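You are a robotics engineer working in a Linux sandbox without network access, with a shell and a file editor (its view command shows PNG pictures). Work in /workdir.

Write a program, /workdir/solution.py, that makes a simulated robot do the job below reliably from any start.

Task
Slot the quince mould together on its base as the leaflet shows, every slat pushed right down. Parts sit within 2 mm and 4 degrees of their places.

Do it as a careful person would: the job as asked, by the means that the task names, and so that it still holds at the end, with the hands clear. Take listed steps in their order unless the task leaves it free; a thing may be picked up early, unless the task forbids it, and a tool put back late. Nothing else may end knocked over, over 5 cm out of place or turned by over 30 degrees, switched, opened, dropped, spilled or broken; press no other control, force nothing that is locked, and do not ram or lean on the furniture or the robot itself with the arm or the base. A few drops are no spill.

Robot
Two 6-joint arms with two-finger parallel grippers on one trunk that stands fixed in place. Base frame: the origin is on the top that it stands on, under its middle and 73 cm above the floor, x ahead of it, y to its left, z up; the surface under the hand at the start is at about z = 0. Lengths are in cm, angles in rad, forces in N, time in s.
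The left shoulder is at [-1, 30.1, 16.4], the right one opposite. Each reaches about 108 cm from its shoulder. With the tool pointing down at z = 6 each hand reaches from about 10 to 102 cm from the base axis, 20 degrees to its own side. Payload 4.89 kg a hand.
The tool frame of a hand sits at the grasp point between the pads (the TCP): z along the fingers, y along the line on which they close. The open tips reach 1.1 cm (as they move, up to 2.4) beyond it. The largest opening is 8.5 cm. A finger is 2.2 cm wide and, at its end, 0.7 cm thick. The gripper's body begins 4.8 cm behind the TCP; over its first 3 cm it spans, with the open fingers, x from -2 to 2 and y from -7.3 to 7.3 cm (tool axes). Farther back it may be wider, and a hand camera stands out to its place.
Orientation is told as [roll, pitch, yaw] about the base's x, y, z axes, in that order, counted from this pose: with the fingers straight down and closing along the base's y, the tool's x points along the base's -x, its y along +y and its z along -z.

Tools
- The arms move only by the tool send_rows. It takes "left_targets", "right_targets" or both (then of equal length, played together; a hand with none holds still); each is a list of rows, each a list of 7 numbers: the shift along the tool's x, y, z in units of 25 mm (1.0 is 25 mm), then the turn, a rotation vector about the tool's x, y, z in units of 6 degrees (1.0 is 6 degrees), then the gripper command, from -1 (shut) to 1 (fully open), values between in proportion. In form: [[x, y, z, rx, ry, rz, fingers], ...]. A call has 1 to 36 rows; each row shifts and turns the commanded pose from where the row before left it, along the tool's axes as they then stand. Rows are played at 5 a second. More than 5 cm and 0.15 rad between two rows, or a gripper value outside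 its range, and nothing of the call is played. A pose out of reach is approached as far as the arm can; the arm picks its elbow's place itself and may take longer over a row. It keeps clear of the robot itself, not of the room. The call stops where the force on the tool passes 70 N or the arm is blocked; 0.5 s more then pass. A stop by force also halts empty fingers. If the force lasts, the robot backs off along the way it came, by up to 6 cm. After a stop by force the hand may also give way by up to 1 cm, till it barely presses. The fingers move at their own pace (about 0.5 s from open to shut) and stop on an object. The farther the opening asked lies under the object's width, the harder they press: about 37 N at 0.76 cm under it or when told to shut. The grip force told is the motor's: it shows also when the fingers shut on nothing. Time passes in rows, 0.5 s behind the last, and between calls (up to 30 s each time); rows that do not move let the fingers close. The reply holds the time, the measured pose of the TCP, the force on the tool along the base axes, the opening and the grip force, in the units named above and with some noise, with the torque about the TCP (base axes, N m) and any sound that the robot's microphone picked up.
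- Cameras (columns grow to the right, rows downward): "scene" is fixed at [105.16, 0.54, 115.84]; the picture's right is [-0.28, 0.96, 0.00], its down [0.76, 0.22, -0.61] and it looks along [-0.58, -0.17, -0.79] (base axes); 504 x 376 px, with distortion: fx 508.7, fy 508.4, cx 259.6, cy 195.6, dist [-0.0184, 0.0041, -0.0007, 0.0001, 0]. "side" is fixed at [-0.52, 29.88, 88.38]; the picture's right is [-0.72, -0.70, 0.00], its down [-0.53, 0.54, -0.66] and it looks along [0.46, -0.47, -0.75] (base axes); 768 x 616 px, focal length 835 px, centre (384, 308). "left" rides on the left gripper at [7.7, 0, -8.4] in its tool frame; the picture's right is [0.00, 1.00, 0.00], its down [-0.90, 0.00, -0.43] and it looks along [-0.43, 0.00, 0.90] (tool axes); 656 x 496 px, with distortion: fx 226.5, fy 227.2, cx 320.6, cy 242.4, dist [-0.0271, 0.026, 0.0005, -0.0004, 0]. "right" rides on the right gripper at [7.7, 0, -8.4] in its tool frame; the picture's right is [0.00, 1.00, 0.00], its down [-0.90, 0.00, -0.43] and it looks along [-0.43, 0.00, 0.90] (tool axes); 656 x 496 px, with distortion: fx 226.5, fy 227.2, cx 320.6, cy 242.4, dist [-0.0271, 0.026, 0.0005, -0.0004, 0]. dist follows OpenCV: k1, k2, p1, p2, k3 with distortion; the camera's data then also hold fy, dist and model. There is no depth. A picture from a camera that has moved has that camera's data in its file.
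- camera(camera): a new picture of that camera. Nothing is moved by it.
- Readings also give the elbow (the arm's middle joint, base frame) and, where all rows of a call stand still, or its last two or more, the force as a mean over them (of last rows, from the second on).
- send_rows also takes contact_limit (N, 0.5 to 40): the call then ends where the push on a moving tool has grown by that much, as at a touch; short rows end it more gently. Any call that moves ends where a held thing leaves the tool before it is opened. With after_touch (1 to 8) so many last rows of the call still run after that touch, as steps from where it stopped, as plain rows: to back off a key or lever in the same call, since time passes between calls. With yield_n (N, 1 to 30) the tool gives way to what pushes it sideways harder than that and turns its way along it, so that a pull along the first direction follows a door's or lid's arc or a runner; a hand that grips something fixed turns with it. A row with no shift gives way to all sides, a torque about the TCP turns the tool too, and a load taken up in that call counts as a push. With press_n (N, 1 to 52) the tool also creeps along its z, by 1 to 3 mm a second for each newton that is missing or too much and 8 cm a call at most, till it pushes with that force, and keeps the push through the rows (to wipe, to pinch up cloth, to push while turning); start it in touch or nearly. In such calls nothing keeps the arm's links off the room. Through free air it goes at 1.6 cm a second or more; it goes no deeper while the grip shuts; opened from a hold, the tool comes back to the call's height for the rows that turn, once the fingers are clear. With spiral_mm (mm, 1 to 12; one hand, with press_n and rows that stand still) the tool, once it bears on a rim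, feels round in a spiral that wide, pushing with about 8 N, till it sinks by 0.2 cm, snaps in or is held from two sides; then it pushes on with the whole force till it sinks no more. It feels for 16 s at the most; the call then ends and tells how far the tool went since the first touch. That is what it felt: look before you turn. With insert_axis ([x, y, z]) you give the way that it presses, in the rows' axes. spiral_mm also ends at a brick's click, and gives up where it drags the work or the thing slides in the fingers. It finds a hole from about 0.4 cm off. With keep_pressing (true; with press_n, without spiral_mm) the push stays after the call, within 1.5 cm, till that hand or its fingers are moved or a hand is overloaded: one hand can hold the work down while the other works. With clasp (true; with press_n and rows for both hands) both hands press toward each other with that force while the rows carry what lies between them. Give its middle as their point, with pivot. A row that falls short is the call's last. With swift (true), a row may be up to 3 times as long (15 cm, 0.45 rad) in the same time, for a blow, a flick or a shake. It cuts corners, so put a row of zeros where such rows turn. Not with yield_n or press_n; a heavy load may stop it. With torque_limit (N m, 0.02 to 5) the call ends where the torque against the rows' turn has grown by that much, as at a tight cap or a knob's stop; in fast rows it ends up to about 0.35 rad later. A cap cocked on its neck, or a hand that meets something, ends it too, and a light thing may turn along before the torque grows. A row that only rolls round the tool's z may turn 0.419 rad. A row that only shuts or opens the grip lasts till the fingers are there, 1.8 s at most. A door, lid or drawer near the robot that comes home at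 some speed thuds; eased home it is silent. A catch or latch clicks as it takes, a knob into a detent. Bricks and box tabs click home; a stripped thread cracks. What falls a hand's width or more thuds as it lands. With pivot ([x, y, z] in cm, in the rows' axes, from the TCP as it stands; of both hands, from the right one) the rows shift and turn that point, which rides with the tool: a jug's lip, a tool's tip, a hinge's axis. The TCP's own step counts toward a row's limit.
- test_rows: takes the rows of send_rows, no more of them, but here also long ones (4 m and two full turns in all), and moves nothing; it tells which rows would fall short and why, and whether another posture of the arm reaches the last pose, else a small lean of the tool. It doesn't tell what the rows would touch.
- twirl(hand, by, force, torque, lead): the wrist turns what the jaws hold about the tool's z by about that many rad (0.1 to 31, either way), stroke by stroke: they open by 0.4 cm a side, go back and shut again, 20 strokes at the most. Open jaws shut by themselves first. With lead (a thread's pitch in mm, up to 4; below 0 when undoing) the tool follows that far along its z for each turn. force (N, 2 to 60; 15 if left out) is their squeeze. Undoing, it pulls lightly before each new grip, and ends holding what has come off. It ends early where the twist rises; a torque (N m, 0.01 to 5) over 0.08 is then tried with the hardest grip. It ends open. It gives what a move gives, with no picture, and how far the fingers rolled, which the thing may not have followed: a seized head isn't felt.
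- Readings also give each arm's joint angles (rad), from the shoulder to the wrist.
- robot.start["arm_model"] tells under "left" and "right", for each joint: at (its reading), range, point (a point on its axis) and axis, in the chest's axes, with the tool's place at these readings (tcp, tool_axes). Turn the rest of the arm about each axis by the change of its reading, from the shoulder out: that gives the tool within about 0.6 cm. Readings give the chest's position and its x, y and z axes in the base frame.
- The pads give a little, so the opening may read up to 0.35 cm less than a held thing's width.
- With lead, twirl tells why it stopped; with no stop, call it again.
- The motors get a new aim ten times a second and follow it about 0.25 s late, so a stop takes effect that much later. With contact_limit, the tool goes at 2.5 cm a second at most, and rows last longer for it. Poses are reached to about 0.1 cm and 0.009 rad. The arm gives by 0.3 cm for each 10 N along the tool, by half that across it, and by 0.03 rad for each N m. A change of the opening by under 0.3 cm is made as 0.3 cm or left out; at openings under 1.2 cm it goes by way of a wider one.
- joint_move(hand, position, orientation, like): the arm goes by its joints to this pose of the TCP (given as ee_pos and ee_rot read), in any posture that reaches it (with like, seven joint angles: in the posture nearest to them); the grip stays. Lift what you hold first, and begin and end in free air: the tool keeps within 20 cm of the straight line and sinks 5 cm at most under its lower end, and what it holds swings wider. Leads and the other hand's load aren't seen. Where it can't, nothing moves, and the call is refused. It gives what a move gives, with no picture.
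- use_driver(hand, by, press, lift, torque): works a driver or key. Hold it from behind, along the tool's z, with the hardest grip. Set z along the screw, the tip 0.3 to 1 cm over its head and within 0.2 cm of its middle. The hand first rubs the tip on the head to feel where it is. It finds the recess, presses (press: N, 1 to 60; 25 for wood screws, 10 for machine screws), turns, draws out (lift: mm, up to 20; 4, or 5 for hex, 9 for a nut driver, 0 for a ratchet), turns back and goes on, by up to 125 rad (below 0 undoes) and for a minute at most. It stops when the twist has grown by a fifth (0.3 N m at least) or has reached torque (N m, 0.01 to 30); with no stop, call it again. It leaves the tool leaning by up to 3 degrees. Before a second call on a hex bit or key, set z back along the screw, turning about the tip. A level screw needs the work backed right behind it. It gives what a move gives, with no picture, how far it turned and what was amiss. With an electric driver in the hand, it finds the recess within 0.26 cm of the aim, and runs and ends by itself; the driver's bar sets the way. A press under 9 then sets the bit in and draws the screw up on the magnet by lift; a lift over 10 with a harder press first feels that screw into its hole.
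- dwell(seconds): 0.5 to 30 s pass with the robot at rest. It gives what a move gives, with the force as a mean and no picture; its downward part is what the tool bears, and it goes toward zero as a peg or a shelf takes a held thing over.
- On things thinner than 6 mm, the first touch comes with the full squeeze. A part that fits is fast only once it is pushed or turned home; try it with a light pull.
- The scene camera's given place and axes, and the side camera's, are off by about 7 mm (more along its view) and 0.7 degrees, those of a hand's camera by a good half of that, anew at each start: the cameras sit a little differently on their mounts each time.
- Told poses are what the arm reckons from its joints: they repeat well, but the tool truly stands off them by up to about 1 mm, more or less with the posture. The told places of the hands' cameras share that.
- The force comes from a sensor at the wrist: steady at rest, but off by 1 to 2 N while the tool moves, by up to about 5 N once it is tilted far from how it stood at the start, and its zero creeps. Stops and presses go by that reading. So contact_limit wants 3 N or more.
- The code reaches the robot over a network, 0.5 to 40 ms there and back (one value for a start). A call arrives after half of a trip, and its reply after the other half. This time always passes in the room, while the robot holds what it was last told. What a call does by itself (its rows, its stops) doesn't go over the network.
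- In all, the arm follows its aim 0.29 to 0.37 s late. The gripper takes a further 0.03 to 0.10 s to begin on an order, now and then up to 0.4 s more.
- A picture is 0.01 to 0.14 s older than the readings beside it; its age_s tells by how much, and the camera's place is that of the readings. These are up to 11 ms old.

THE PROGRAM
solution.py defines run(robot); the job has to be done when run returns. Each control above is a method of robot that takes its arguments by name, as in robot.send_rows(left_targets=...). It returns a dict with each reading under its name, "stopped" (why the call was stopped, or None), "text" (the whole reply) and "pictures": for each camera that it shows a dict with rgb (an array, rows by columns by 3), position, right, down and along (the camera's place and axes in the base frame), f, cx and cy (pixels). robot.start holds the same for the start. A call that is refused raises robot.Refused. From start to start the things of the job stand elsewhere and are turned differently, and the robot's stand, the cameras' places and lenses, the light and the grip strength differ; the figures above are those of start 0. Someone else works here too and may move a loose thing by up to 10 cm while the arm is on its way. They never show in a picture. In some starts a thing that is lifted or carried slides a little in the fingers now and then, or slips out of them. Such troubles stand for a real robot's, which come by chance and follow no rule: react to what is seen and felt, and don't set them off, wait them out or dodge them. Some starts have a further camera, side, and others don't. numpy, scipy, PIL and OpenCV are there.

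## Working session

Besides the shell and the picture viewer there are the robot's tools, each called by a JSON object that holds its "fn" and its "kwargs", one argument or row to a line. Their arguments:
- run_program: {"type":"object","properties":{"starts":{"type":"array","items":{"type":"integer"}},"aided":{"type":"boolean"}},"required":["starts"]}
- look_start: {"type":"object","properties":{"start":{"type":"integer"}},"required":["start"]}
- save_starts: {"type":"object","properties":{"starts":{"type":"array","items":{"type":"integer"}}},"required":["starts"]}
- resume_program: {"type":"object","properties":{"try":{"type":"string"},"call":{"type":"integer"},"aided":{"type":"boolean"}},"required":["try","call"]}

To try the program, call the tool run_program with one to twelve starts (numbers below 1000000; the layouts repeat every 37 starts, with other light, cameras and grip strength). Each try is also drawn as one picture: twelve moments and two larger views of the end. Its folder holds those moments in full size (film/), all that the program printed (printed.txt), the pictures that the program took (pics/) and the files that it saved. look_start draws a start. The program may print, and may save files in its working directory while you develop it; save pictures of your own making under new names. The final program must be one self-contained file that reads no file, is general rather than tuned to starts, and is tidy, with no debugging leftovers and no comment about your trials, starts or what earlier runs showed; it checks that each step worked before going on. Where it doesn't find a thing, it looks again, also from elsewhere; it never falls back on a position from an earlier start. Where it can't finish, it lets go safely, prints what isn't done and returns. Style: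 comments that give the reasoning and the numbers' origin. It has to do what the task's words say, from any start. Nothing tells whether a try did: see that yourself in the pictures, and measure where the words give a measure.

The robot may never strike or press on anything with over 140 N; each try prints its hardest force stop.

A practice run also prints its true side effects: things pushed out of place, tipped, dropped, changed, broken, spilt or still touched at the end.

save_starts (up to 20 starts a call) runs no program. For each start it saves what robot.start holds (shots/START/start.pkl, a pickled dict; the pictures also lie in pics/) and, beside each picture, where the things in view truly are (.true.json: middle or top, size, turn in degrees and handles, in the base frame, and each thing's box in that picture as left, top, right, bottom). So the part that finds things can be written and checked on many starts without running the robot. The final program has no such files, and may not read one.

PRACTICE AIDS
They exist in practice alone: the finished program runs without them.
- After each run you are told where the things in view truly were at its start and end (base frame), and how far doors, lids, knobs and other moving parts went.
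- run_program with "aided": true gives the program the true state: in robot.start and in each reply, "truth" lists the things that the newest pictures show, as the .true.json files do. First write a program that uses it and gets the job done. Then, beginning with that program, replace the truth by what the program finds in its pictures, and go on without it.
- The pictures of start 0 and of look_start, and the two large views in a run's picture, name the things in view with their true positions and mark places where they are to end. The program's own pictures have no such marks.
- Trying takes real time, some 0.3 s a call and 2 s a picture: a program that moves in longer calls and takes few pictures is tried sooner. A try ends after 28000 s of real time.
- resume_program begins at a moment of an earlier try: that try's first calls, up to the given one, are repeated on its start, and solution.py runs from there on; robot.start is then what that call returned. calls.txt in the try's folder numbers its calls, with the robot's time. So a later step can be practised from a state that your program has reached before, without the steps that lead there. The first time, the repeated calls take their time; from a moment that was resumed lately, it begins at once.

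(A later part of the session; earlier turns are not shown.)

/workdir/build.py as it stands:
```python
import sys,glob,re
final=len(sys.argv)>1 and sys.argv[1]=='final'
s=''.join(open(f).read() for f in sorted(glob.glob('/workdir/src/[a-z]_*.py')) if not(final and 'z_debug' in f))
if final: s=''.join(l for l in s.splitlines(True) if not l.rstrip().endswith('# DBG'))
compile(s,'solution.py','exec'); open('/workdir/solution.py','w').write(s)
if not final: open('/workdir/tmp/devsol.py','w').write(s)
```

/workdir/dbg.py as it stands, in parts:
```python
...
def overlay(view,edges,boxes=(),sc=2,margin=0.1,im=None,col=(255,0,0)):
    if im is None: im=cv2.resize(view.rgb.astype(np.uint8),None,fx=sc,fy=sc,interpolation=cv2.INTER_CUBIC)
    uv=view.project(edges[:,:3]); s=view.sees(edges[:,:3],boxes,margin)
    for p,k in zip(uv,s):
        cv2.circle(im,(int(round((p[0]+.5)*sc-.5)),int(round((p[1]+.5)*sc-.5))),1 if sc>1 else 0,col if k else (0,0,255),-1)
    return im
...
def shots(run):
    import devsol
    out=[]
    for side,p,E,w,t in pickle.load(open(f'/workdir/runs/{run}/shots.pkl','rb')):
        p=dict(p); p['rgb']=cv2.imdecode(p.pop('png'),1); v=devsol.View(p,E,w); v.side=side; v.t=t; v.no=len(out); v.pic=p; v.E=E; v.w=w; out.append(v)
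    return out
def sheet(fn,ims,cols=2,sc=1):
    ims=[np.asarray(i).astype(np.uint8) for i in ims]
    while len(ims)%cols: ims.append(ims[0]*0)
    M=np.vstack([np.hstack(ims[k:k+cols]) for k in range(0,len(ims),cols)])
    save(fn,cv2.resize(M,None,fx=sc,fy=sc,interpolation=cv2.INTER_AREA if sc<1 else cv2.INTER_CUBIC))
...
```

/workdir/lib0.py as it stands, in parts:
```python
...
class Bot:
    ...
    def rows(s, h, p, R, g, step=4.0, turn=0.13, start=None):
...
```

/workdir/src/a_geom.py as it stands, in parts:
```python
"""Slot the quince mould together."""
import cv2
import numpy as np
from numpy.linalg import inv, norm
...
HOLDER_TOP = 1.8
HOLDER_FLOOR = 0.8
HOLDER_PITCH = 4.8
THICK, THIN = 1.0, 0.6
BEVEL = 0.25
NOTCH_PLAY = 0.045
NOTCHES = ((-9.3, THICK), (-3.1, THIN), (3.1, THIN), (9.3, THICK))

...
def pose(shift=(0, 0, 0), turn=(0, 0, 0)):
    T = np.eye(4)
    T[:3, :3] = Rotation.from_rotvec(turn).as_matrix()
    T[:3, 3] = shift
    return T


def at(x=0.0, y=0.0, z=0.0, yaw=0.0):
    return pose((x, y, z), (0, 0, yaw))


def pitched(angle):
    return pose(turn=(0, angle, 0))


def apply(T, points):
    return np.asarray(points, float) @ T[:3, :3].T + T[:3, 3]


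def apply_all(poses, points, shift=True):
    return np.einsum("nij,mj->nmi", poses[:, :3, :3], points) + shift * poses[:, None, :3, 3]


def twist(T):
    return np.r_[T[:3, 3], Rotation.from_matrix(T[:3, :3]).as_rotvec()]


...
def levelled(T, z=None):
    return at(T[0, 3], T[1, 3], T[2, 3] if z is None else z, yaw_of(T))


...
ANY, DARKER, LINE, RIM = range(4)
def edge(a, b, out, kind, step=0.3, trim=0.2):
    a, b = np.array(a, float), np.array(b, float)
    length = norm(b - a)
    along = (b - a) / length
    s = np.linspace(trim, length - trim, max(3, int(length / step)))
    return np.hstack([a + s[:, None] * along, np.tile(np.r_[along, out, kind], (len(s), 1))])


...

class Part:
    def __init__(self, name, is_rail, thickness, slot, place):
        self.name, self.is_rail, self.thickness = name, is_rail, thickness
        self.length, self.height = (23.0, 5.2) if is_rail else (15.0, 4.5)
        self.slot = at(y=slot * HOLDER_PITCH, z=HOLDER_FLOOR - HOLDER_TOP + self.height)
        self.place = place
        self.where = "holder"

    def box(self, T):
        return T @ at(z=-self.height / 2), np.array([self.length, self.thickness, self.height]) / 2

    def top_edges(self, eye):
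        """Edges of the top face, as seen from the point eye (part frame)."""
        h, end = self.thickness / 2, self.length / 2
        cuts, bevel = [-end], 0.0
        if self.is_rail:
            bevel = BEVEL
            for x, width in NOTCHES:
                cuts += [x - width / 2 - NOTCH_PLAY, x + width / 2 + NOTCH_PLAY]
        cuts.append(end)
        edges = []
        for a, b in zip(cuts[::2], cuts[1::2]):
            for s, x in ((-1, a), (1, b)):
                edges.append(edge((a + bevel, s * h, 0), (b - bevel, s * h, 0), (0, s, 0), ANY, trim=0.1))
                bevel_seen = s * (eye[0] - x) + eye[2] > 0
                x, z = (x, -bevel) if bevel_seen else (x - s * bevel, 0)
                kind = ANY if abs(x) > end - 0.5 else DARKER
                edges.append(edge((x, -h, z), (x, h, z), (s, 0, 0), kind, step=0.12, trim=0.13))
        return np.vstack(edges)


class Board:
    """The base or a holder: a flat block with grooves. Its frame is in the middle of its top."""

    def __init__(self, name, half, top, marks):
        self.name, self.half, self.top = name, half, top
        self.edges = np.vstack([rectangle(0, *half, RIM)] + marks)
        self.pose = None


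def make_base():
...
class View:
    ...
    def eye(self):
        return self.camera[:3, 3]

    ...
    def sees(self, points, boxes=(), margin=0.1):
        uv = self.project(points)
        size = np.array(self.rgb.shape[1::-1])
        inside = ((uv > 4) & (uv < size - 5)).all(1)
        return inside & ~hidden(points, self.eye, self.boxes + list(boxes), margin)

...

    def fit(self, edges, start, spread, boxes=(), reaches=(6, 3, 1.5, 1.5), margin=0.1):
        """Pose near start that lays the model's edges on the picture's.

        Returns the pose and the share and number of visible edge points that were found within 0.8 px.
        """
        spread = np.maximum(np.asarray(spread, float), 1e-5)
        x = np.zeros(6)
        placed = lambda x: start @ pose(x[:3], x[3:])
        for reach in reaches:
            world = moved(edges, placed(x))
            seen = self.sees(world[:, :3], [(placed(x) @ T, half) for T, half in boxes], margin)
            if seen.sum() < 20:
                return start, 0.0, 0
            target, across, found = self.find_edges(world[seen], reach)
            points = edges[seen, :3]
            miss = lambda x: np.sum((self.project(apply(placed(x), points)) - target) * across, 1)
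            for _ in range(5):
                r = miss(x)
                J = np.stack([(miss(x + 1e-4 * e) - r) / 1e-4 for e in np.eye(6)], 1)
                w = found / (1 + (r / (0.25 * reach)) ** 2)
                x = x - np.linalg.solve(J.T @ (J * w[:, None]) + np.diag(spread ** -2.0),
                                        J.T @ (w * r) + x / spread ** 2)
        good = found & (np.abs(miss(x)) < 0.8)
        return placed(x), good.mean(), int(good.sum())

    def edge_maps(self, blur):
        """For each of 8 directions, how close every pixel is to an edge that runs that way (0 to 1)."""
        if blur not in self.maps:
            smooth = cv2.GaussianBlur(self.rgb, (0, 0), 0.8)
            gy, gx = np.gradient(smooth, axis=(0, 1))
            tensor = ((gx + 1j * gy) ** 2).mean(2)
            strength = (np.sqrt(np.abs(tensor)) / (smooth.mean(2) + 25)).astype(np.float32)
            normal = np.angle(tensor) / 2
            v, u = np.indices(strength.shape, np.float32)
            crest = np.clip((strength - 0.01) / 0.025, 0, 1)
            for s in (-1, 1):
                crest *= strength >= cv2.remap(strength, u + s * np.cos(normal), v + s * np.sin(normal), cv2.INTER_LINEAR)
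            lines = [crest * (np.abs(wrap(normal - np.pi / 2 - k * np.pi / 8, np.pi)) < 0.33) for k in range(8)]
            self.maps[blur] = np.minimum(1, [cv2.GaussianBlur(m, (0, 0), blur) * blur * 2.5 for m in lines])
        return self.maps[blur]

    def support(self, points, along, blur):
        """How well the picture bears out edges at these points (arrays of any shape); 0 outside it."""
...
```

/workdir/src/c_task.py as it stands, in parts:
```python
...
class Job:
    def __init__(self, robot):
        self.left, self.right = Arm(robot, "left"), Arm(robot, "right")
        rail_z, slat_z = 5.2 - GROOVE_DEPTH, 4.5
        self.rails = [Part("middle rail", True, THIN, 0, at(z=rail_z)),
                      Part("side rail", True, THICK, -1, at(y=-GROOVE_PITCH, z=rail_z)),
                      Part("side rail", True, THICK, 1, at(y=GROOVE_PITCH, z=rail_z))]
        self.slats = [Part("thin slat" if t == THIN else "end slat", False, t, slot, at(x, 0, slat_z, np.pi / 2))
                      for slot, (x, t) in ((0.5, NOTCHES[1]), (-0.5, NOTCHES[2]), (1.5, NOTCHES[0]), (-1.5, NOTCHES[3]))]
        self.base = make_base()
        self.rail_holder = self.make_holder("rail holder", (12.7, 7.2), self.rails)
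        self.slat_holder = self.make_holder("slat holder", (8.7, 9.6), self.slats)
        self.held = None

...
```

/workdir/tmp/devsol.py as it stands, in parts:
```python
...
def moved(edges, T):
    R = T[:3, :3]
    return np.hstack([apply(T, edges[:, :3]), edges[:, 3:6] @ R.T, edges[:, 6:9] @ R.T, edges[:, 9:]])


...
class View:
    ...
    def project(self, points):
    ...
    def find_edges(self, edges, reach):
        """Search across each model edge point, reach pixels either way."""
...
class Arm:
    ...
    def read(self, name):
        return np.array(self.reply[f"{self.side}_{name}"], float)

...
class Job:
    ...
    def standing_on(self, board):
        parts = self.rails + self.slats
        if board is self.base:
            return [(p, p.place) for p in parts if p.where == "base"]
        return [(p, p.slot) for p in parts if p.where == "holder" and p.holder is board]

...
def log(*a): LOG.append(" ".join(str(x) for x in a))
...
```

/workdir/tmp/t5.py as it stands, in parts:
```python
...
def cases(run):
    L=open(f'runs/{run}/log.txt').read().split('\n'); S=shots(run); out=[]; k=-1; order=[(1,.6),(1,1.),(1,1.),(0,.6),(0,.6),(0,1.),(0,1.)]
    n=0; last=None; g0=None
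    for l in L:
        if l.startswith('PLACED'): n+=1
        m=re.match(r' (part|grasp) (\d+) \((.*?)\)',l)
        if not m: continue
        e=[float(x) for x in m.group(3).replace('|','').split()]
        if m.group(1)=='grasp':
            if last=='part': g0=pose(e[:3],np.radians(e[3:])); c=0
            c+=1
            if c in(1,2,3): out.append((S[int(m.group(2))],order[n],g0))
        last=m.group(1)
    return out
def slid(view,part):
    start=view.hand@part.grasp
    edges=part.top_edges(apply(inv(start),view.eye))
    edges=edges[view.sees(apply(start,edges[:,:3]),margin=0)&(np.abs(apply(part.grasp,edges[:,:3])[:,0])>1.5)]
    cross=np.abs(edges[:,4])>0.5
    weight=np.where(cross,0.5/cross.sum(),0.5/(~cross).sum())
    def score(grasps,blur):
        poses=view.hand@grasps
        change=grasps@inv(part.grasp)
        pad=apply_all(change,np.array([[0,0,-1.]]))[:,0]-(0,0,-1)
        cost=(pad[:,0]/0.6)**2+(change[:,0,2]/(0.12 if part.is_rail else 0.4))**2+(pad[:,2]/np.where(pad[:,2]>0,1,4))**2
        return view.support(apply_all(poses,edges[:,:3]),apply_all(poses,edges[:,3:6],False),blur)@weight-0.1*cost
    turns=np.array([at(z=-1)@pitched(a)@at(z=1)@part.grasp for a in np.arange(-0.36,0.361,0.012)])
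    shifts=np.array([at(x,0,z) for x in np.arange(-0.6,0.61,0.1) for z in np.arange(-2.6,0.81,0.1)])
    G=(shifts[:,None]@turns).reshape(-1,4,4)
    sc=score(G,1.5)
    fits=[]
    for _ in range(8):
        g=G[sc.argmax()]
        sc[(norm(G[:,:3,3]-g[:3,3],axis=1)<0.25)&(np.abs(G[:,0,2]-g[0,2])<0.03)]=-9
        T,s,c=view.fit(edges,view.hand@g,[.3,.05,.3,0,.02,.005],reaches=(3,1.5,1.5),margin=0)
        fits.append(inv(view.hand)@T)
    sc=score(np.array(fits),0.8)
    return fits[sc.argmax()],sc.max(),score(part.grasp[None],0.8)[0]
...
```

```bash
cd /workdir && python3 - <<'E'
p='/workdir/src/a_geom.py'; s=open(p).read()
a=s.index('class Part:'); b=s.index('class Board:')
s=s[:a]+'''class Part:
    """A rail or a slat. Its frame is in the middle of its top edge, x along it and z up."""

    def __init__(self, name, is_rail, thickness, slot, place):
        self.name, self.is_rail, self.thickness = name, is_rail, thickness
        self.length, self.height = (23.0, 5.2) if is_rail else (15.0, 4.5)
        self.slot = at(y=slot * HOLDER_PITCH, z=HOLDER_FLOOR - HOLDER_TOP + self.height)
        self.place = place
        self.where = "holder"
        cuts = [-self.length / 2]
        for x, width in SLAT_PLACES if is_rail else RAIL_PLACES:
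            cuts += [x - width / 2 - NOTCH_PLAY, x + width / 2 + NOTCH_PLAY]
        cuts.append(self.length / 2)
        corners = np.array([(x, 0, z) for a, b in zip(cuts[::2], cuts[1::2]) for x, z in (
            (a, -NOTCH_DEPTH), (a, -BEVEL), (a + BEVEL, 0), (b - BEVEL, 0), (b, -BEVEL), (b, -NOTCH_DEPTH))])
        corners[[0, -1], 2] = -self.height
        # Clockwise round the face; a slat is a rail's shape turned over.
        self.corners = corners if is_rail else corners * (-1, 1, -1) - (0, 0, self.height)
        self.sides = list(zip(self.corners, np.roll(self.corners, -1, axis=0)))

    def box(self, T):
        return T @ at(z=-self.height / 2), np.array([self.length, self.thickness, self.height]) / 2

    def top_edges(self, eye):
        """The top's long edges, and those edges across the thickness that show from the point eye."""
        half = np.array([0, self.thickness / 2, 0])
        edges = [edge(a + s * half, b + s * half, s * half, ANY, trim=0.1)
                 for a, b in self.sides if a[2] == b[2] == 0 for s in (-1, 1)]
        face = self.corners[:, ::2].astype(np.float32)
        sight = (eye - self.corners)[:, ::2]
        sight /= norm(sight, axis=1, keepdims=True)
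        taken = []
        for k in np.argsort(np.abs(self.corners[:, 2] + BEVEL)):
            corner = self.corners[k]
            clear = all(cv2.pointPolygonTest(face, tuple(corner[::2] + d * sight[k]), False) < 0
                        for d in (0.05, 0.3, 0.6, 1.2, 2.0))
            if clear and corner[2] > -3 and all(norm(sight[k] - other) > 0.014 for other in taken):
                taken.append(sight[k])
                edges.append(edge(corner - half, corner + half, (1, 0, 0), ANY, step=0.12, trim=0.13))
        return np.vstack(edges)


'''+s[b:]
s=s.replace('NOTCHES = ((-9.3, THICK), (-3.1, THIN), (3.1, THIN), (9.3, THICK))','''NOTCH_DEPTH = 2.3
RAIL_PLACES = ((-5.6, THICK), (0.0, THIN), (5.6, THICK))
SLAT_PLACES = ((-9.3, THICK), (-3.1, THIN), (3.1, THIN), (9.3, THICK))''')
open(p,'w').write(s)
p='/workdir/src/c_task.py'; s=open(p).read()
s=s.replace('NOTCHES[','SLAT_PLACES[')
open(p,'w').write(s)
p='/workdir/tmp/t5.py'; s=open(p).read()
a=s.index('def slid'); 
s=s[:a]+'''def slid(view,part,force=False):
    start=view.hand@part.grasp
    def model(g):
        edges=part.top_edges(apply(inv(view.hand@g),view.eye))
        edges=edges[view.sees(apply(view.hand@g,edges[:,:3]),margin=0)&(np.abs(apply(g,edges[:,:3])[:,0])>1.5)]
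        cross=np.abs(edges[:,4])>0.5
        return edges,np.where(cross,0.6/max(1,cross.sum()),0.4/max(1,(~cross).sum()))
    def score(grasps,blur,g):
        edges,weight=model(g)
        poses=view.hand@grasps
        change=grasps@inv(part.grasp)
        pad=apply_all(change,np.array([[0,0,-1.3]]))[:,0]-(0,0,-1.3)
        cost=(pad[:,0]/0.3)**2+(change[:,0,2]/(0.04 if part.is_rail else 0.3))**2+(pad[:,2]/np.where(pad[:,2]>0,0.3,4))**2
        return view.support(apply_all(poses,edges[:,:3]),apply_all(poses,edges[:,3:6],False),blur)@weight-0.25*cost/(cost+2)
    def refine(g,spread):
        T=view.fit(model(g)[0],view.hand@g,spread,reaches=(3,1.5,1.5),margin=0)[0]
        g=inv(view.hand)@T
        return score(g[None],0.8,g)[0],g
    s0,g0=refine(part.grasp,[.1,.05,.05,0,.005,.005])
    turns=np.array([at(z=-1.3)@pitched(a)@at(z=1.3)@g0 for a in np.arange(-0.36,0.361,0.012)])
    shifts=np.array([at(x,0,z) for x in np.arange(-0.6,0.61,0.1) for z in np.arange(-2.6,0.81,0.1)])
    G=(shifts[:,None]@turns).reshape(-1,4,4)
    sc=score(G,1.5,g0)
    fits=[]
    for _ in range(8):
        g=G[sc.argmax()]
        sc[(norm(G[:,:3,3]-g[:3,3],axis=1)<0.25)&(np.abs(G[:,0,2]-g[0,2])<0.03)]=-9
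        fits.append(refine(g,[.1,.05,.1,0,.008,.005]))
    s,g=max(fits,key=lambda f:f[0])
    return (g if s>s0+0.08 else g0),s,s0
if __name__=='__main__':
  S0=[]
  for run in sys.argv[1:]:
    for v,(rail,t),g0 in cases(run):
        p=Part('t',rail,t,0,None); p.grasp=g0
        t0=time.time(); g,s,s0=slid(v,p); d=twist(g)-twist(g0)
        flag=abs(d[0])>.1 or abs(d[2])>.15 or abs(d[4])>.015
        if flag or s0<0.5: print(run,v.no,rail,t,'d x %.2f z %.2f pitch %.1f'%(d[0],d[2],np.degrees(d[4])),'score %.2f vs %.2f'%(s,s0))
        else: S0.append(s0)
  print(np.percentile(S0,[0,5,25,50,100]))
'''
open(p,'w').write(s)
E
python3 build.py; python3 tmp/t5.py 010_start14 010_start6 010_start9 010_start17 010_start16 008_start6 010_start7 010_start11 010_start12 010_start13 010_start15 | head -70
```

```text
010_start14 14 1 0.6 d x -0.07 z -0.48 pitch -0.4 score 0.42 vs 0.34
010_start14 15 1 0.6 d x 0.01 z -0.03 pitch -0.1 score 0.47 vs 0.44
010_start6 14 1 0.6 d x -0.07 z -0.53 pitch -0.1 score 0.46 vs 0.29
010_start6 15 1 0.6 d x -0.09 z -0.53 pitch -0.3 score 0.49 vs 0.33
010_start6 38 0 0.6 d x -0.32 z -0.49 pitch -6.2 score 0.84 vs 0.49
010_start6 39 0 0.6 d x -0.32 z -0.48 pitch -6.2 score 0.82 vs 0.47
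010_start9 14 1 0.6 d x 0.01 z -0.01 pitch -0.1 score 0.56 vs 0.49
010_start9 30 1 1.0 d x -0.02 z -0.54 pitch -0.4 score 0.48 vs 0.25
010_start9 31 1 1.0 d x -0.03 z -0.55 pitch -0.5 score 0.58 vs 0.30
010_start9 64 0 1.0 d x -0.21 z -0.23 pitch -5.6 score 0.89 vs 0.77
010_start17 14 1 0.6 d x 0.02 z -0.04 pitch -0.2 score 0.52 vs 0.49
010_start17 21 1 1.0 d x -0.02 z -0.34 pitch -0.2 score 0.48 vs 0.26
010_start17 22 1 1.0 d x -0.02 z -0.34 pitch -0.3 score 0.57 vs 0.38
010_start17 29 1 1.0 d x -0.04 z -0.55 pitch 0.8 score 0.49 vs 0.32
010_start17 30 1 1.0 d x -0.05 z -0.55 pitch 0.7 score 0.55 vs 0.37
010_start17 47 0 0.6 d x 0.09 z 0.30 pitch 2.6 score 0.78 vs 0.68
010_start17 63 0 1.0 d x -0.28 z -0.43 pitch -6.1 score 0.65 vs 0.21
010_start17 64 0 1.0 d x -0.20 z -0.36 pitch -5.0 score 0.83 vs 0.50
008_start6 40 0 0.6 d x 0.05 z -1.39 pitch -0.6 score 0.86 vs 0.13
010_start7 14 1 0.6 d x -0.01 z -0.03 pitch -0.7 score 0.55 vs 0.44
010_start7 15 1 0.6 d x 0.02 z -0.03 pitch -0.1 score 0.42 vs 0.40
010_start11 14 1 0.6 d x -0.00 z 0.00 pitch -0.1 score 0.51 vs 0.45
010_start11 15 1 0.6 d x -0.00 z 0.00 pitch -0.0 score 0.51 vs 0.50
010_start11 30 1 1.0 d x -0.01 z -0.00 pitch -0.1 score 0.54 vs 0.49
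010_start12 14 1 0.6 d x -0.12 z -0.43 pitch -0.5 score 0.57 vs 0.46
010_start15 13 1 0.6 d x -0.00 z -0.00 pitch -0.1 score 0.47 vs 0.47
010_start15 14 1 0.6 d x -0.02 z -0.01 pitch -0.2 score 0.42 vs 0.39
010_start15 15 1 0.6 d x 0.01 z 0.01 pitch 0.0 score 0.39 vs 0.41
010_start15 23 1 1.0 d x 0.00 z 0.01 pitch 0.0 score 0.44 vs 0.47
[0.503 0.526 0.589 0.701 0.948]
```

```bash
cd /workdir && cat > tmp/t1.py <<'E'
import sys; sys.path.insert(0,'/workdir'); sys.path.insert(0,'/workdir/tmp')
from dbg import *
import devsol as D, t5
ims=[]
for run,i in (('010_start14',14),('010_start12',14),('010_start15',15),('010_start15',23),('010_start11',15),('010_start7',15)):
    v,(rail,t),g0=[c for c in t5.cases(run) if c[0].no==i][0]
    p=D.Part('t',rail,t,0,None); T=v.hand@g0
    e=D.moved(p.top_edges(D.apply(D.inv(T),v.eye)),T)
    v.rgb=255*(v.rgb/255)**0.6
    im=cv2.resize(v.rgb.astype(np.uint8),None,fx=3,fy=3,interpolation=cv2.INTER_CUBIC)
    c=np.abs(e[:,3:6]@T[:3,1])>.5
    for u in v.project(e[c,:3]): 
        y=int((u[1]+.5)*3); cv2.line(im,(int(v.project(e[c,:3])[:,0].max()*3+20),y),(int(v.project(e[c,:3])[:,0].max()*3+40),y),(255,0,0),1)
    ims.append(im[0:1200,292*3:372*3])
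sheet('tmp/a.png',ims,6,1)
E
python3 tmp/t1.py; grep -A3 "^T 14 " runs/010_start12/log.txt | cut -c1-330
```

```text
T 14 62.6 hand (35.03 -8.62 10.94 | 0.1 -2.0 53.0) [('mould base', [34.9, -8.6, 1.3], 53.0, 0), ('side rail', [37.6, 21.2, 3.4], 0.0, 0), ('middle rail', [35.1, -8.6, 9.0], 53.0, 2), ('side rail', [37.6, 11.6, 3.4], 0.0, 0), ('end slat', [38.6, -28.6, 3.1], -2.0, 0), ('thin slat', [38.4, -33.4, 3.1], -2.0, 0), ('thin slat', [38.
 grasp 14 (-0.01 0.02 0.77 | -0.0 -0.1 0.0) 0.81 79 w 0.59
 spot 14 base (34.91 -8.57 2.60 | -0.1 0.1 53.2) 1.0 646
 err [ 0.099 -0.084  3.072] [ 0.001  0.004 -0.004]
```

View /workdir/tmp/a.png

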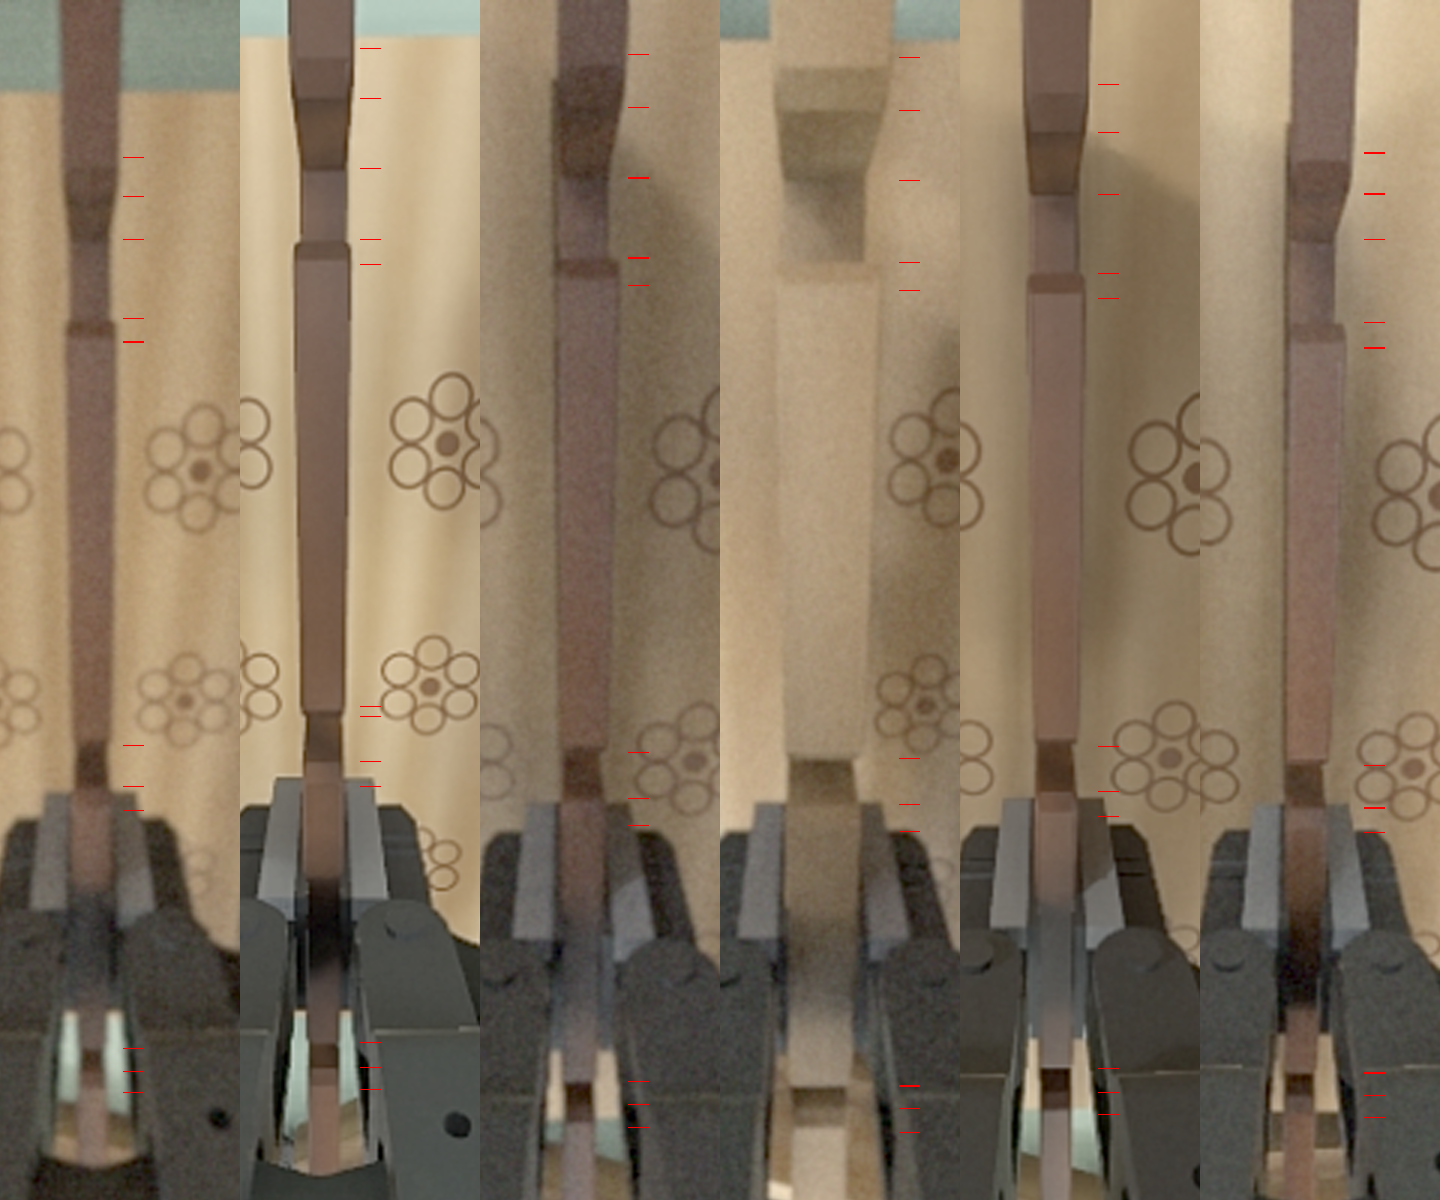

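```bash
cd /workdir && cat > tmp/t6.py <<'E'
import sys; sys.path.insert(0,'/workdir'); sys.path.insert(0,'/workdir/tmp')
from dbg import *
import devsol as D, t5
from devsol import *
C=[]
for run in ('010_start12','010_start11','010_start13','010_start15','010_start7'):
    C+=[c for c in t5.cases(run) if c[1][0]][::2]
D.BEVEL=0.2
def model(v,t,g):
    p=D.Part('t',1,t,0,None); T=v.hand@g
    e=p.top_edges(apply(inv(T),v.eye)); e=e[v.sees(apply(T,e[:,:3]),margin=0)&(np.abs(apply(g,e[:,:3])[:,0])>1.5)]
    return e
res={}
for v,(r,t),g in C:
    e=model(v,t,g); T,s,c=v.fit(e,v.hand@g,[.1,.05,.03,0,.003,.005],reaches=(3,1.5,1.5),margin=0)
    e=e[np.abs(e[:,4])>.5]; w=moved(e,T); tg,ac,f=v.find_edges(w,2.5)
    r=np.sum((tg-v.project(w[:,:3]))*ac,1)/norm(v.project(w[:,:3]+0.01*w[:,6:9])-v.project(w[:,:3]),axis=1)*0.01
    for q,k,ok in zip(e,r,f):
        res.setdefault((round(q[0],2),round(q[2],2)),[]).append(k if ok else np.nan)
for k in sorted(res): a=np.array(res[k]); print(k,len(a),'found %.2f'%np.isfinite(a).mean(),'dx %.3f'%np.nanmedian(a),'sd %.3f'%np.nanstd(a))
E
python3 tmp/t6.py
```

```text
(np.float64(-10.04), np.float64(0.0)) 170 found 0.96 dx -0.000 sd 0.004
(np.float64(-9.85), np.float64(-2.3)) 170 found 0.98 dx 0.014 sd 0.020
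(np.float64(-9.85), np.float64(-0.2)) 170 found 0.99 dx 0.002 sd 0.006
(np.float64(-8.76), np.float64(-0.2)) 170 found 0.92 dx -0.000 sd 0.008
(np.float64(-8.56), np.float64(0.0)) 170 found 0.85 dx 0.000 sd 0.009
(np.float64(-3.44), np.float64(-0.2)) 170 found 1.00 dx -0.012 sd 0.047
(np.float64(-2.76), np.float64(-0.2)) 170 found 1.00 dx -0.015 sd 0.010
(np.float64(-2.56), np.float64(0.0)) 170 found 0.77 dx 0.010 sd 0.023
(np.float64(2.56), np.float64(0.0)) 170 found 1.00 dx 0.028 sd 0.022
(np.float64(3.44), np.float64(-0.2)) 170 found 1.00 dx -0.035 sd 0.019
(np.float64(3.64), np.float64(0.0)) 170 found 1.00 dx -0.025 sd 0.021
```

```bash
cd /workdir && sed -i 's/^BEVEL = 0.25/BEVEL = 0.2/' src/a_geom.py && python3 build.py; python3 tmp/t5.py 010_start14 010_start6 010_start9 010_start17 010_start16 008_start6 010_start7 010_start11 010_start12 010_start13 010_start15 008_start2 008_start3 008_start4 008_start5 008_start8| head -70
```

```text
010_start14 14 1 0.6 d x 0.01 z -0.05 pitch -0.1 score 0.45 vs 0.43
010_start6 14 1 0.6 d x -0.06 z -0.55 pitch 0.1 score 0.61 vs 0.30
010_start6 15 1 0.6 d x -0.06 z -0.55 pitch 0.2 score 0.64 vs 0.32
010_start6 38 0 0.6 d x -0.32 z -0.49 pitch -6.2 score 0.84 vs 0.49
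010_start6 39 0 0.6 d x -0.32 z -0.48 pitch -6.2 score 0.82 vs 0.47
010_start9 30 1 1.0 d x -0.02 z -0.56 pitch -0.3 score 0.52 vs 0.21
010_start9 31 1 1.0 d x -0.01 z -0.56 pitch -0.1 score 0.62 vs 0.33
010_start9 64 0 1.0 d x -0.21 z -0.23 pitch -5.6 score 0.89 vs 0.77
010_start17 21 1 1.0 d x -0.01 z -0.38 pitch -0.3 score 0.60 vs 0.38
010_start17 22 1 1.0 d x 0.00 z -0.37 pitch 0.3 score 0.73 vs 0.48
010_start17 29 1 1.0 d x -0.04 z -0.53 pitch 0.6 score 0.60 vs 0.39
010_start17 30 1 1.0 d x -0.04 z -0.52 pitch 0.6 score 0.66 vs 0.43
010_start17 47 0 0.6 d x 0.09 z 0.30 pitch 2.6 score 0.78 vs 0.68
010_start17 63 0 1.0 d x -0.28 z -0.43 pitch -6.1 score 0.65 vs 0.21
010_start17 64 0 1.0 d x -0.20 z -0.36 pitch -5.0 score 0.83 vs 0.50
008_start6 40 0 0.6 d x 0.05 z -1.39 pitch -0.6 score 0.86 vs 0.13
010_start15 14 1 0.6 d x 0.00 z -0.04 pitch 0.0 score 0.48 vs 0.48
010_start15 15 1 0.6 d x 0.00 z -0.04 pitch 0.0 score 0.50 vs 0.49
008_start3 39 0 0.6 d x -0.24 z -0.11 pitch -4.8 score 0.70 vs 0.57
008_start3 70 0 1.0 d x -0.14 z -0.17 pitch -2.7 score 0.72 vs 0.63
008_start4 46 0 0.6 d x -0.03 z 0.07 pitch -1.6 score 0.77 vs 0.69
008_start4 47 0 0.6 d x -0.17 z -0.14 pitch -3.4 score 0.73 vs 0.53
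008_start8 14 1 0.6 d x -0.01 z -0.35 pitch -0.2 score 0.57 vs 0.34
008_start8 15 1 0.6 d x -0.01 z -0.35 pitch -0.2 score 0.50 vs 0.38
[0.531 0.586 0.665 0.736 0.948]
```

```bash
cd /workdir && python3 - <<'E'
p='/workdir/src/a_geom.py'; s=open(p).read()
a=s.index('    def fit(self, edges'); b=s.index('    def edge_maps')
s=s[:a]+s[b:]
s+='''

Fit = namedtuple("Fit", "pose share count")


def fit(views, model, start, spread, reaches=(6, 3, 1.5, 1.5)):
    """The pose near start that lays a thing's edges on those in the pictures.

    model(view, pose) gives the edges in sight; spread is how far each of the six coordinates may be
    expected to be off. Also told: how many edge points were found within 0.8 px, and their share.
    The share is the lower of that of the lengthwise and of the other edges, since a model that is
    shifted along the grooves still fits all lengthwise ones.
    """
    spread = np.maximum(np.asarray(spread, float), 1e-5)
    x = np.zeros(6)

    def placed(x):
        return start @ pose(x[:3], x[3:])

    def miss(x):
        return np.concatenate([np.sum((view.project(apply(placed(x), edges[:, :3])) - target) * across, 1)
                               for view, edges, target, across, _ in matches])

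    for reach in reaches:
        sighted = [(view, model(view, placed(x))) for view in views]
        matches = [(view, edges, *view.find_edges(moved(edges, placed(x)), reach))
                   for view, edges in sighted if len(edges) >= 15]
        if not matches:
            return Fit(start, 0.0, 0)
        found = np.concatenate([match[4] for match in matches])
        for _ in range(4):
            r = miss(x)
            J = np.stack([(miss(x + 1e-4 * e) - r) / 1e-4 for e in np.eye(6)], 1)
            w = found / (1 + (r / (0.25 * reach)) ** 2)
            x = x - np.linalg.solve(J.T @ (J * w[:, None]) + np.diag(spread ** -2.0),
                                    J.T @ (w * r) + x / spread ** 2)
    good = found & (np.abs(miss(x)) < 0.8)
    lengthwise = np.concatenate([np.abs(match[1][:, 3]) > 0.7 for match in matches])
    share = min((good[kind].sum() + 2 * good.mean()) / (kind.sum() + 2) for kind in (lengthwise, ~lengthwise))
    return Fit(placed(x), share, int(good.sum()))
'''
s=s.replace('import cv2\n','from collections import namedtuple\n\nimport cv2\n',1)
open(p,'w').write(s)
E
python3 build.py
cat > tmp/t7.py <<'E'
import sys,re,time; sys.path.insert(0,'/workdir'); sys.path.insert(0,'/workdir/tmp')
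from dbg import *
import devsol as D
from devsol import *
class R: start={f'{s}_{k}':[0,0,0] for s in('left','right') for k in('ee_pos','ee_rot')}
def P(txt):
    e=[float(x) for x in txt.replace('|','').split()]; T=np.eye(4); T[:3,3]=e[:3]; T[:3,:3]=Rotation.from_euler('xyz',e[3:],degrees=True).as_matrix(); return T
def model(job,board,flow=True):
    standing=job.standing_on(board)
    def m(view,T):
        e=board.edges if flow else board.edges[board.edges[:,9]!=LINE]
        e=np.vstack([e]+[moved(p.top_edges(apply(inv(T@Q),view.eye)),Q) for p,Q in standing])
        return e[view.sees(apply(T,e[:,:3]),[p.box(T@Q) for p,Q in standing],0.1)]
    return m
for run in sys.argv[1:]:
    L=open(f'runs/{run}/log.txt').read().split('\n'); S=shots(run); job=Job(R); parts=job.rails+job.slats; n=0; seen=set(); rows=[]; held={}
    for k,l in enumerate(L):
        if l.startswith('PLACED'): n+=1
        m=re.match(r' grasp (\d+) \((.*?)\)',l)
        if m: held[int(m.group(1))]=P(m.group(2))
        m=re.match(r' spot (\d+) base \((.*?)\) ([\d.]+)',l)
        if not m: continue
        i=int(m.group(1)); nn=n+L[k+1].startswith('PLACED')
        if (nn,i in held) in seen and i<58: continue
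        if i in seen: continue
        seen.add((nn,i in held)); seen.add(i)
        for j,p in enumerate(parts): p.where='base' if j<nn else 'holder'
        v=S[i]
        if i in held: v.boxes.append(parts[nn].box(v.hand@held[i]))
        T=levelled(P(m.group(2)),2.6); sp=[1,1,.1,.004,.004,.1]
        mod=model(job,job.base,nn<4)
        f=fit([v],mod,T,sp,(3,2,1.5,1.5))
        fs=[fit([v],mod,T@at(*d),sp,(10,6,3,1.5,1.5)) for d in ((2,0),(-2,0),(6.2,0),(-6.2,0),(0,5.6),(0,-5.6),(0,1.5),(0,-1.5))]
        fs=[g.share for g in fs if norm(g.pose[:2,3]-T[:2,3])>0.3]
        rows.append('%d%s:%.2f/%.2f(%s)'%(nn,'h'*(i in held),f.share,max(fs),m.group(3)))
    print(run,' '.join(rows))
E
python3 tmp/t7.py 010_start7 010_start14 010_start16 010_start15 010_start6 010_start1
```

```text
010_start7 0:0.90/0.51(0.92) 0h:1.00/0.52(1.0) 1:0.95/0.44(1.0) 1h:0.95/0.45(1.0) 2:0.91/0.36(1.0) 2h:0.81/0.42(0.85) 3:0.87/0.48(0.89) 3h:0.79/0.37(0.88) 4:0.70/0.40(0.86) 4h:0.72/0.33(0.84) 5:0.72/0.34(0.82) 5h:0.70/0.44(0.84) 6:0.65/0.39(0.79) 6h:0.58/0.35(0.68) 6:0.54/0.39(0.68) 6:0.53/0.39(0.59) 6:0.32/0.32(0.55) 6:0.66/0.44(0.65)
010_start14 0:0.98/0.50(0.99) 0h:0.95/0.51(0.96)
010_start16 0:0.28/0.28(0.33) 0h:1.00/0.51(1.0) 1:0.88/0.44(0.99) 1h:0.89/0.48(1.0) 2:0.95/0.36(1.0) 2h:0.90/0.40(1.0) 3:0.84/0.43(0.99) 3h:0.92/0.47(1.0) 4:0.80/0.53(0.99) 4h:0.89/0.46(0.97) 5:0.75/0.46(0.93) 5h:0.86/0.49(0.89) 5h:0.80/0.52(0.88) 6:0.80/0.48(0.87) 6h:0.83/0.48(0.9) 6h:0.83/0.51(0.94) 7:0.79/0.55(0.89)
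010_start15 0:1.00/0.50(1.0) 0h:0.99/0.55(1.0) 1:0.91/0.44(0.99) 1h:0.92/0.46(1.0) 2:0.89/0.38(0.99) 2h:0.84/0.41(0.81) 3:0.70/0.44(0.93) 3h:0.91/0.45(1.0) 4:0.86/0.53(1.0) 4h:0.85/0.47(1.0) 5:0.80/0.52(0.98) 5h:0.87/0.45(0.95) 5h:0.83/0.48(0.93) 6:0.86/0.54(0.94) 6h:0.79/0.38(0.92) 6h:0.76/0.41(0.96) 6h:0.75/0.40(0.95) 7:0.80/0.46(0.95)
010_start6 0:0.13/0.85(0.15) 0h:1.00/0.50(1.0) 1:0.86/0.45(1.0) 1h:0.83/0.44(0.94) 2:0.83/0.39(0.99) 2h:0.90/0.39(0.94) 3:0.85/0.43(0.95) 3h:0.80/0.40(0.87) 4:0.55/0.30(0.81) 4h:0.54/0.26(0.78) 5:0.70/0.36(0.84) 5h:0.62/0.39(0.81) 6:0.71/0.29(0.8) 6h:0.67/0.34(0.78) 6h:0.68/0.37(0.79) 7:0.72/0.32(0.78)
010_start1 0:0.98/0.54(0.98) 0h:1.00/0.54(1.0) 1:0.93/0.42(1.0) 1h:0.94/0.46(1.0) 2:0.96/0.37(1.0) 2h:0.93/0.42(1.0) 3:0.88/0.44(0.99)
```

```bash
cd /workdir && python3 - <<'E'
p='/workdir/tmp/t7.py'; s=open(p).read()
s=s.replace("        e=np.vstack([e]+[moved(p.top_edges(apply(inv(T@Q),view.eye)),Q) for p,Q in standing])\n","")
s=s.replace("rows.append('%d%s:%.2f/%.2f(%s)'%(nn,'h'*(i in held),f.share,max(fs),m.group(3)))","f2=max(fit([v],mod,T@at(*d),sp,(3,2,1.5,1.5)).share for d in ((2,0),(-2,0),(6.2,0),(-6.2,0),(0,5.6),(0,-5.6),(0,1.5),(0,-1.5)))\n        rows.append('%d%s:%.2f/%.2f/%.2f[%d]'%(nn,'h'*(i in held),f.share,max(fs),f2,f.count))")
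open(p,'w').write(s)
E
python3 tmp/t7.py 010_start7 010_start15 010_start6 008_start8
```

```text
010_start7 0:0.90/0.51/0.51[845] 0h:1.00/0.52/0.53[675] 1:1.00/0.52/0.52[647] 1h:1.00/0.55/0.55[536] 2:1.00/0.52/0.52[542] 2h:0.75/0.61/0.61[355] 3:0.82/0.60/0.61[365] 3h:0.79/0.42/0.42[483] 4:0.73/0.40/0.39[264] 4h:0.70/0.25/0.23[257] 5:0.70/0.36/0.30[241] 5h:0.69/0.41/0.44[241] 6:0.67/0.52/0.30[198] 6h:0.55/0.44/0.34[162] 6:0.50/0.44/0.45[266] 6:0.48/0.37/0.32[194] 6:0.34/0.41/0.39[171] 6:0.57/0.50/0.43[243]
010_start15 0:1.00/0.50/0.50[914] 0h:0.99/0.55/0.55[677] 1:0.97/0.54/0.54[647] 1h:1.00/0.59/0.59[516] 2:0.97/0.56/0.56[525] 2h:0.76/0.66/0.66[274] 3:0.90/0.59/0.59[368] 3h:1.00/0.45/0.45[544] 4:1.00/0.50/0.50[327] 4h:1.00/0.42/0.42[318] 5:0.96/0.47/0.47[298] 5h:0.88/0.49/0.35[273] 5h:0.89/0.49/0.49[243] 6:0.90/0.50/0.50[218] 6h:0.83/0.43/0.29[203] 6h:0.91/0.33/0.33[197] 6h:0.90/0.33/0.34[195] 7:0.90/0.34/0.34[186]
010_start6 0:0.13/0.85/0.16[144] 0h:1.00/0.50/0.50[666] 1:1.00/0.58/0.58[629] 1h:0.91/0.54/0.54[506] 2:0.98/0.52/0.52[537] 2h:0.91/0.63/0.63[338] 3:0.92/0.57/0.57[379] 3h:0.78/0.40/0.40[467] 4:0.60/0.33/0.26[235] 4h:0.46/0.37/0.26[207] 5:0.68/0.31/0.22[233] 5h:0.56/0.54/0.35[221] 6:0.60/0.41/0.21[157] 6h:0.50/0.72/0.51[151] 6h:0.45/0.43/0.40[122] 7:0.49/0.43/0.12[121]
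008_start8 0:0.96/0.48/0.48[976] 0h:0.99/0.56/0.56[581] 1:1.00/0.54/0.54[651] 1h:0.96/0.58/0.58[469] 2:0.98/0.57/0.57[524] 2h:0.95/0.67/0.67[282] 3:0.95/0.59/0.59[357] 3h:0.74/0.46/0.46[463] 4:0.68/0.36/0.37[248] 4h:0.73/0.46/0.38[257] 5:0.68/0.33/0.33[231] 5h:0.57/0.52/0.42[223] 6:0.66/0.48/0.33[175] 6h:0.55/0.60/0.35[161] 6h:0.61/0.53/0.29[151] 6h:0.58/0.56/0.31[147] 7:0.63/0.51/0.47[136]
```

```bash
cd /workdir && cat > tmp/t8.py <<'E'
import sys; sys.argv=sys.argv[:1]; sys.path.insert(0,'/workdir/tmp')
from t7 import *
ims=[]
for run,i,nn in (('010_start6',45,4),('010_start6',59,6),('010_start7',58,6),('010_start7',61,6)):
    L=open(f'runs/{run}/log.txt').read(); v=shots(run)[i]; job=Job(R); parts=job.rails+job.slats
    for j,p in enumerate(parts): p.where='base' if j<nn else 'holder'
    T=levelled(P(re.search(rf' spot {i} base \((.*?)\)',L).group(1)),2.6)
    v.boxes.append(parts[nn].box(v.hand@at(-2.6,0.04,0.5)))
    mod=model(job,job.base,False); f=fit([v],mod,T,[1,1,.1,.004,.004,.1],(3,2,1.5,1.5))
    e=moved(mod(v,f.pose),f.pose); tg,ac,ok=v.find_edges(e,1.5); r=np.sum((tg-v.project(e[:,:3]))*ac,1); ok&=np.abs(r)<.8
    im=overlay(v,e[ok],col=(0,255,0)); im=overlay(v,e[~ok],im=im); ims.append(im[0:700,280:1080]); print(f.share)
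sheet('tmp/a.png',ims,2,1)
E
python3 tmp/t8.py
```

```text
0.4669131470109036Traceback (most recent call last):
  File "/workdir/tmp/t8.py", line 7, in <module>
    T=levelled(P(re.search(rf' spot {i} base \((.*?)\)',L).group(1)),2.6)
                 ^^^^^^^^^^^^^^^^^^^^^^^^^^^^^^^^^^^^^^^^^^^^^^^
AttributeError: 'NoneType' object has no attribute 'group'
```

View /workdir/tmp/a.png

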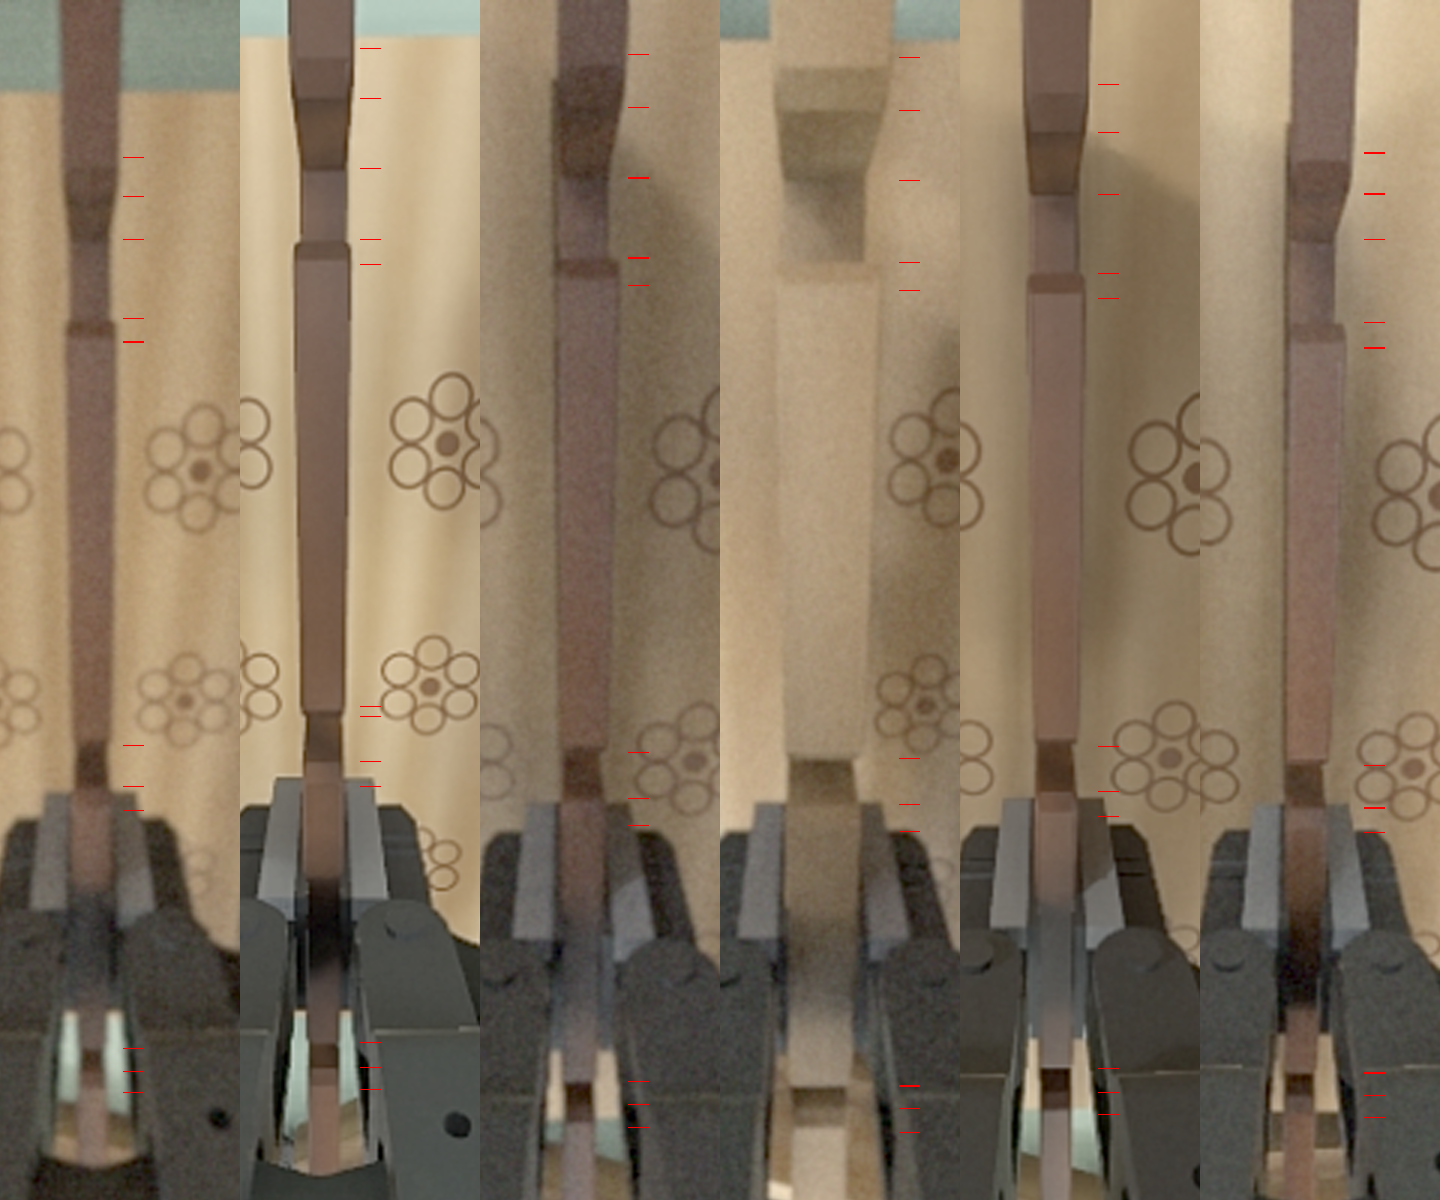

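```bash
cd /workdir && sed -i "s/('010_start6',59,6)/('010_start6',60,6)/; s/ims.append(im\[0:700,280:1080\])/ims.append(im[0:600,300:1000])/" tmp/t8.py && python3 tmp/t8.py
```

```text
0.4669131470109036
0.4956140350877193
0.5531368543915962
0.4643
```

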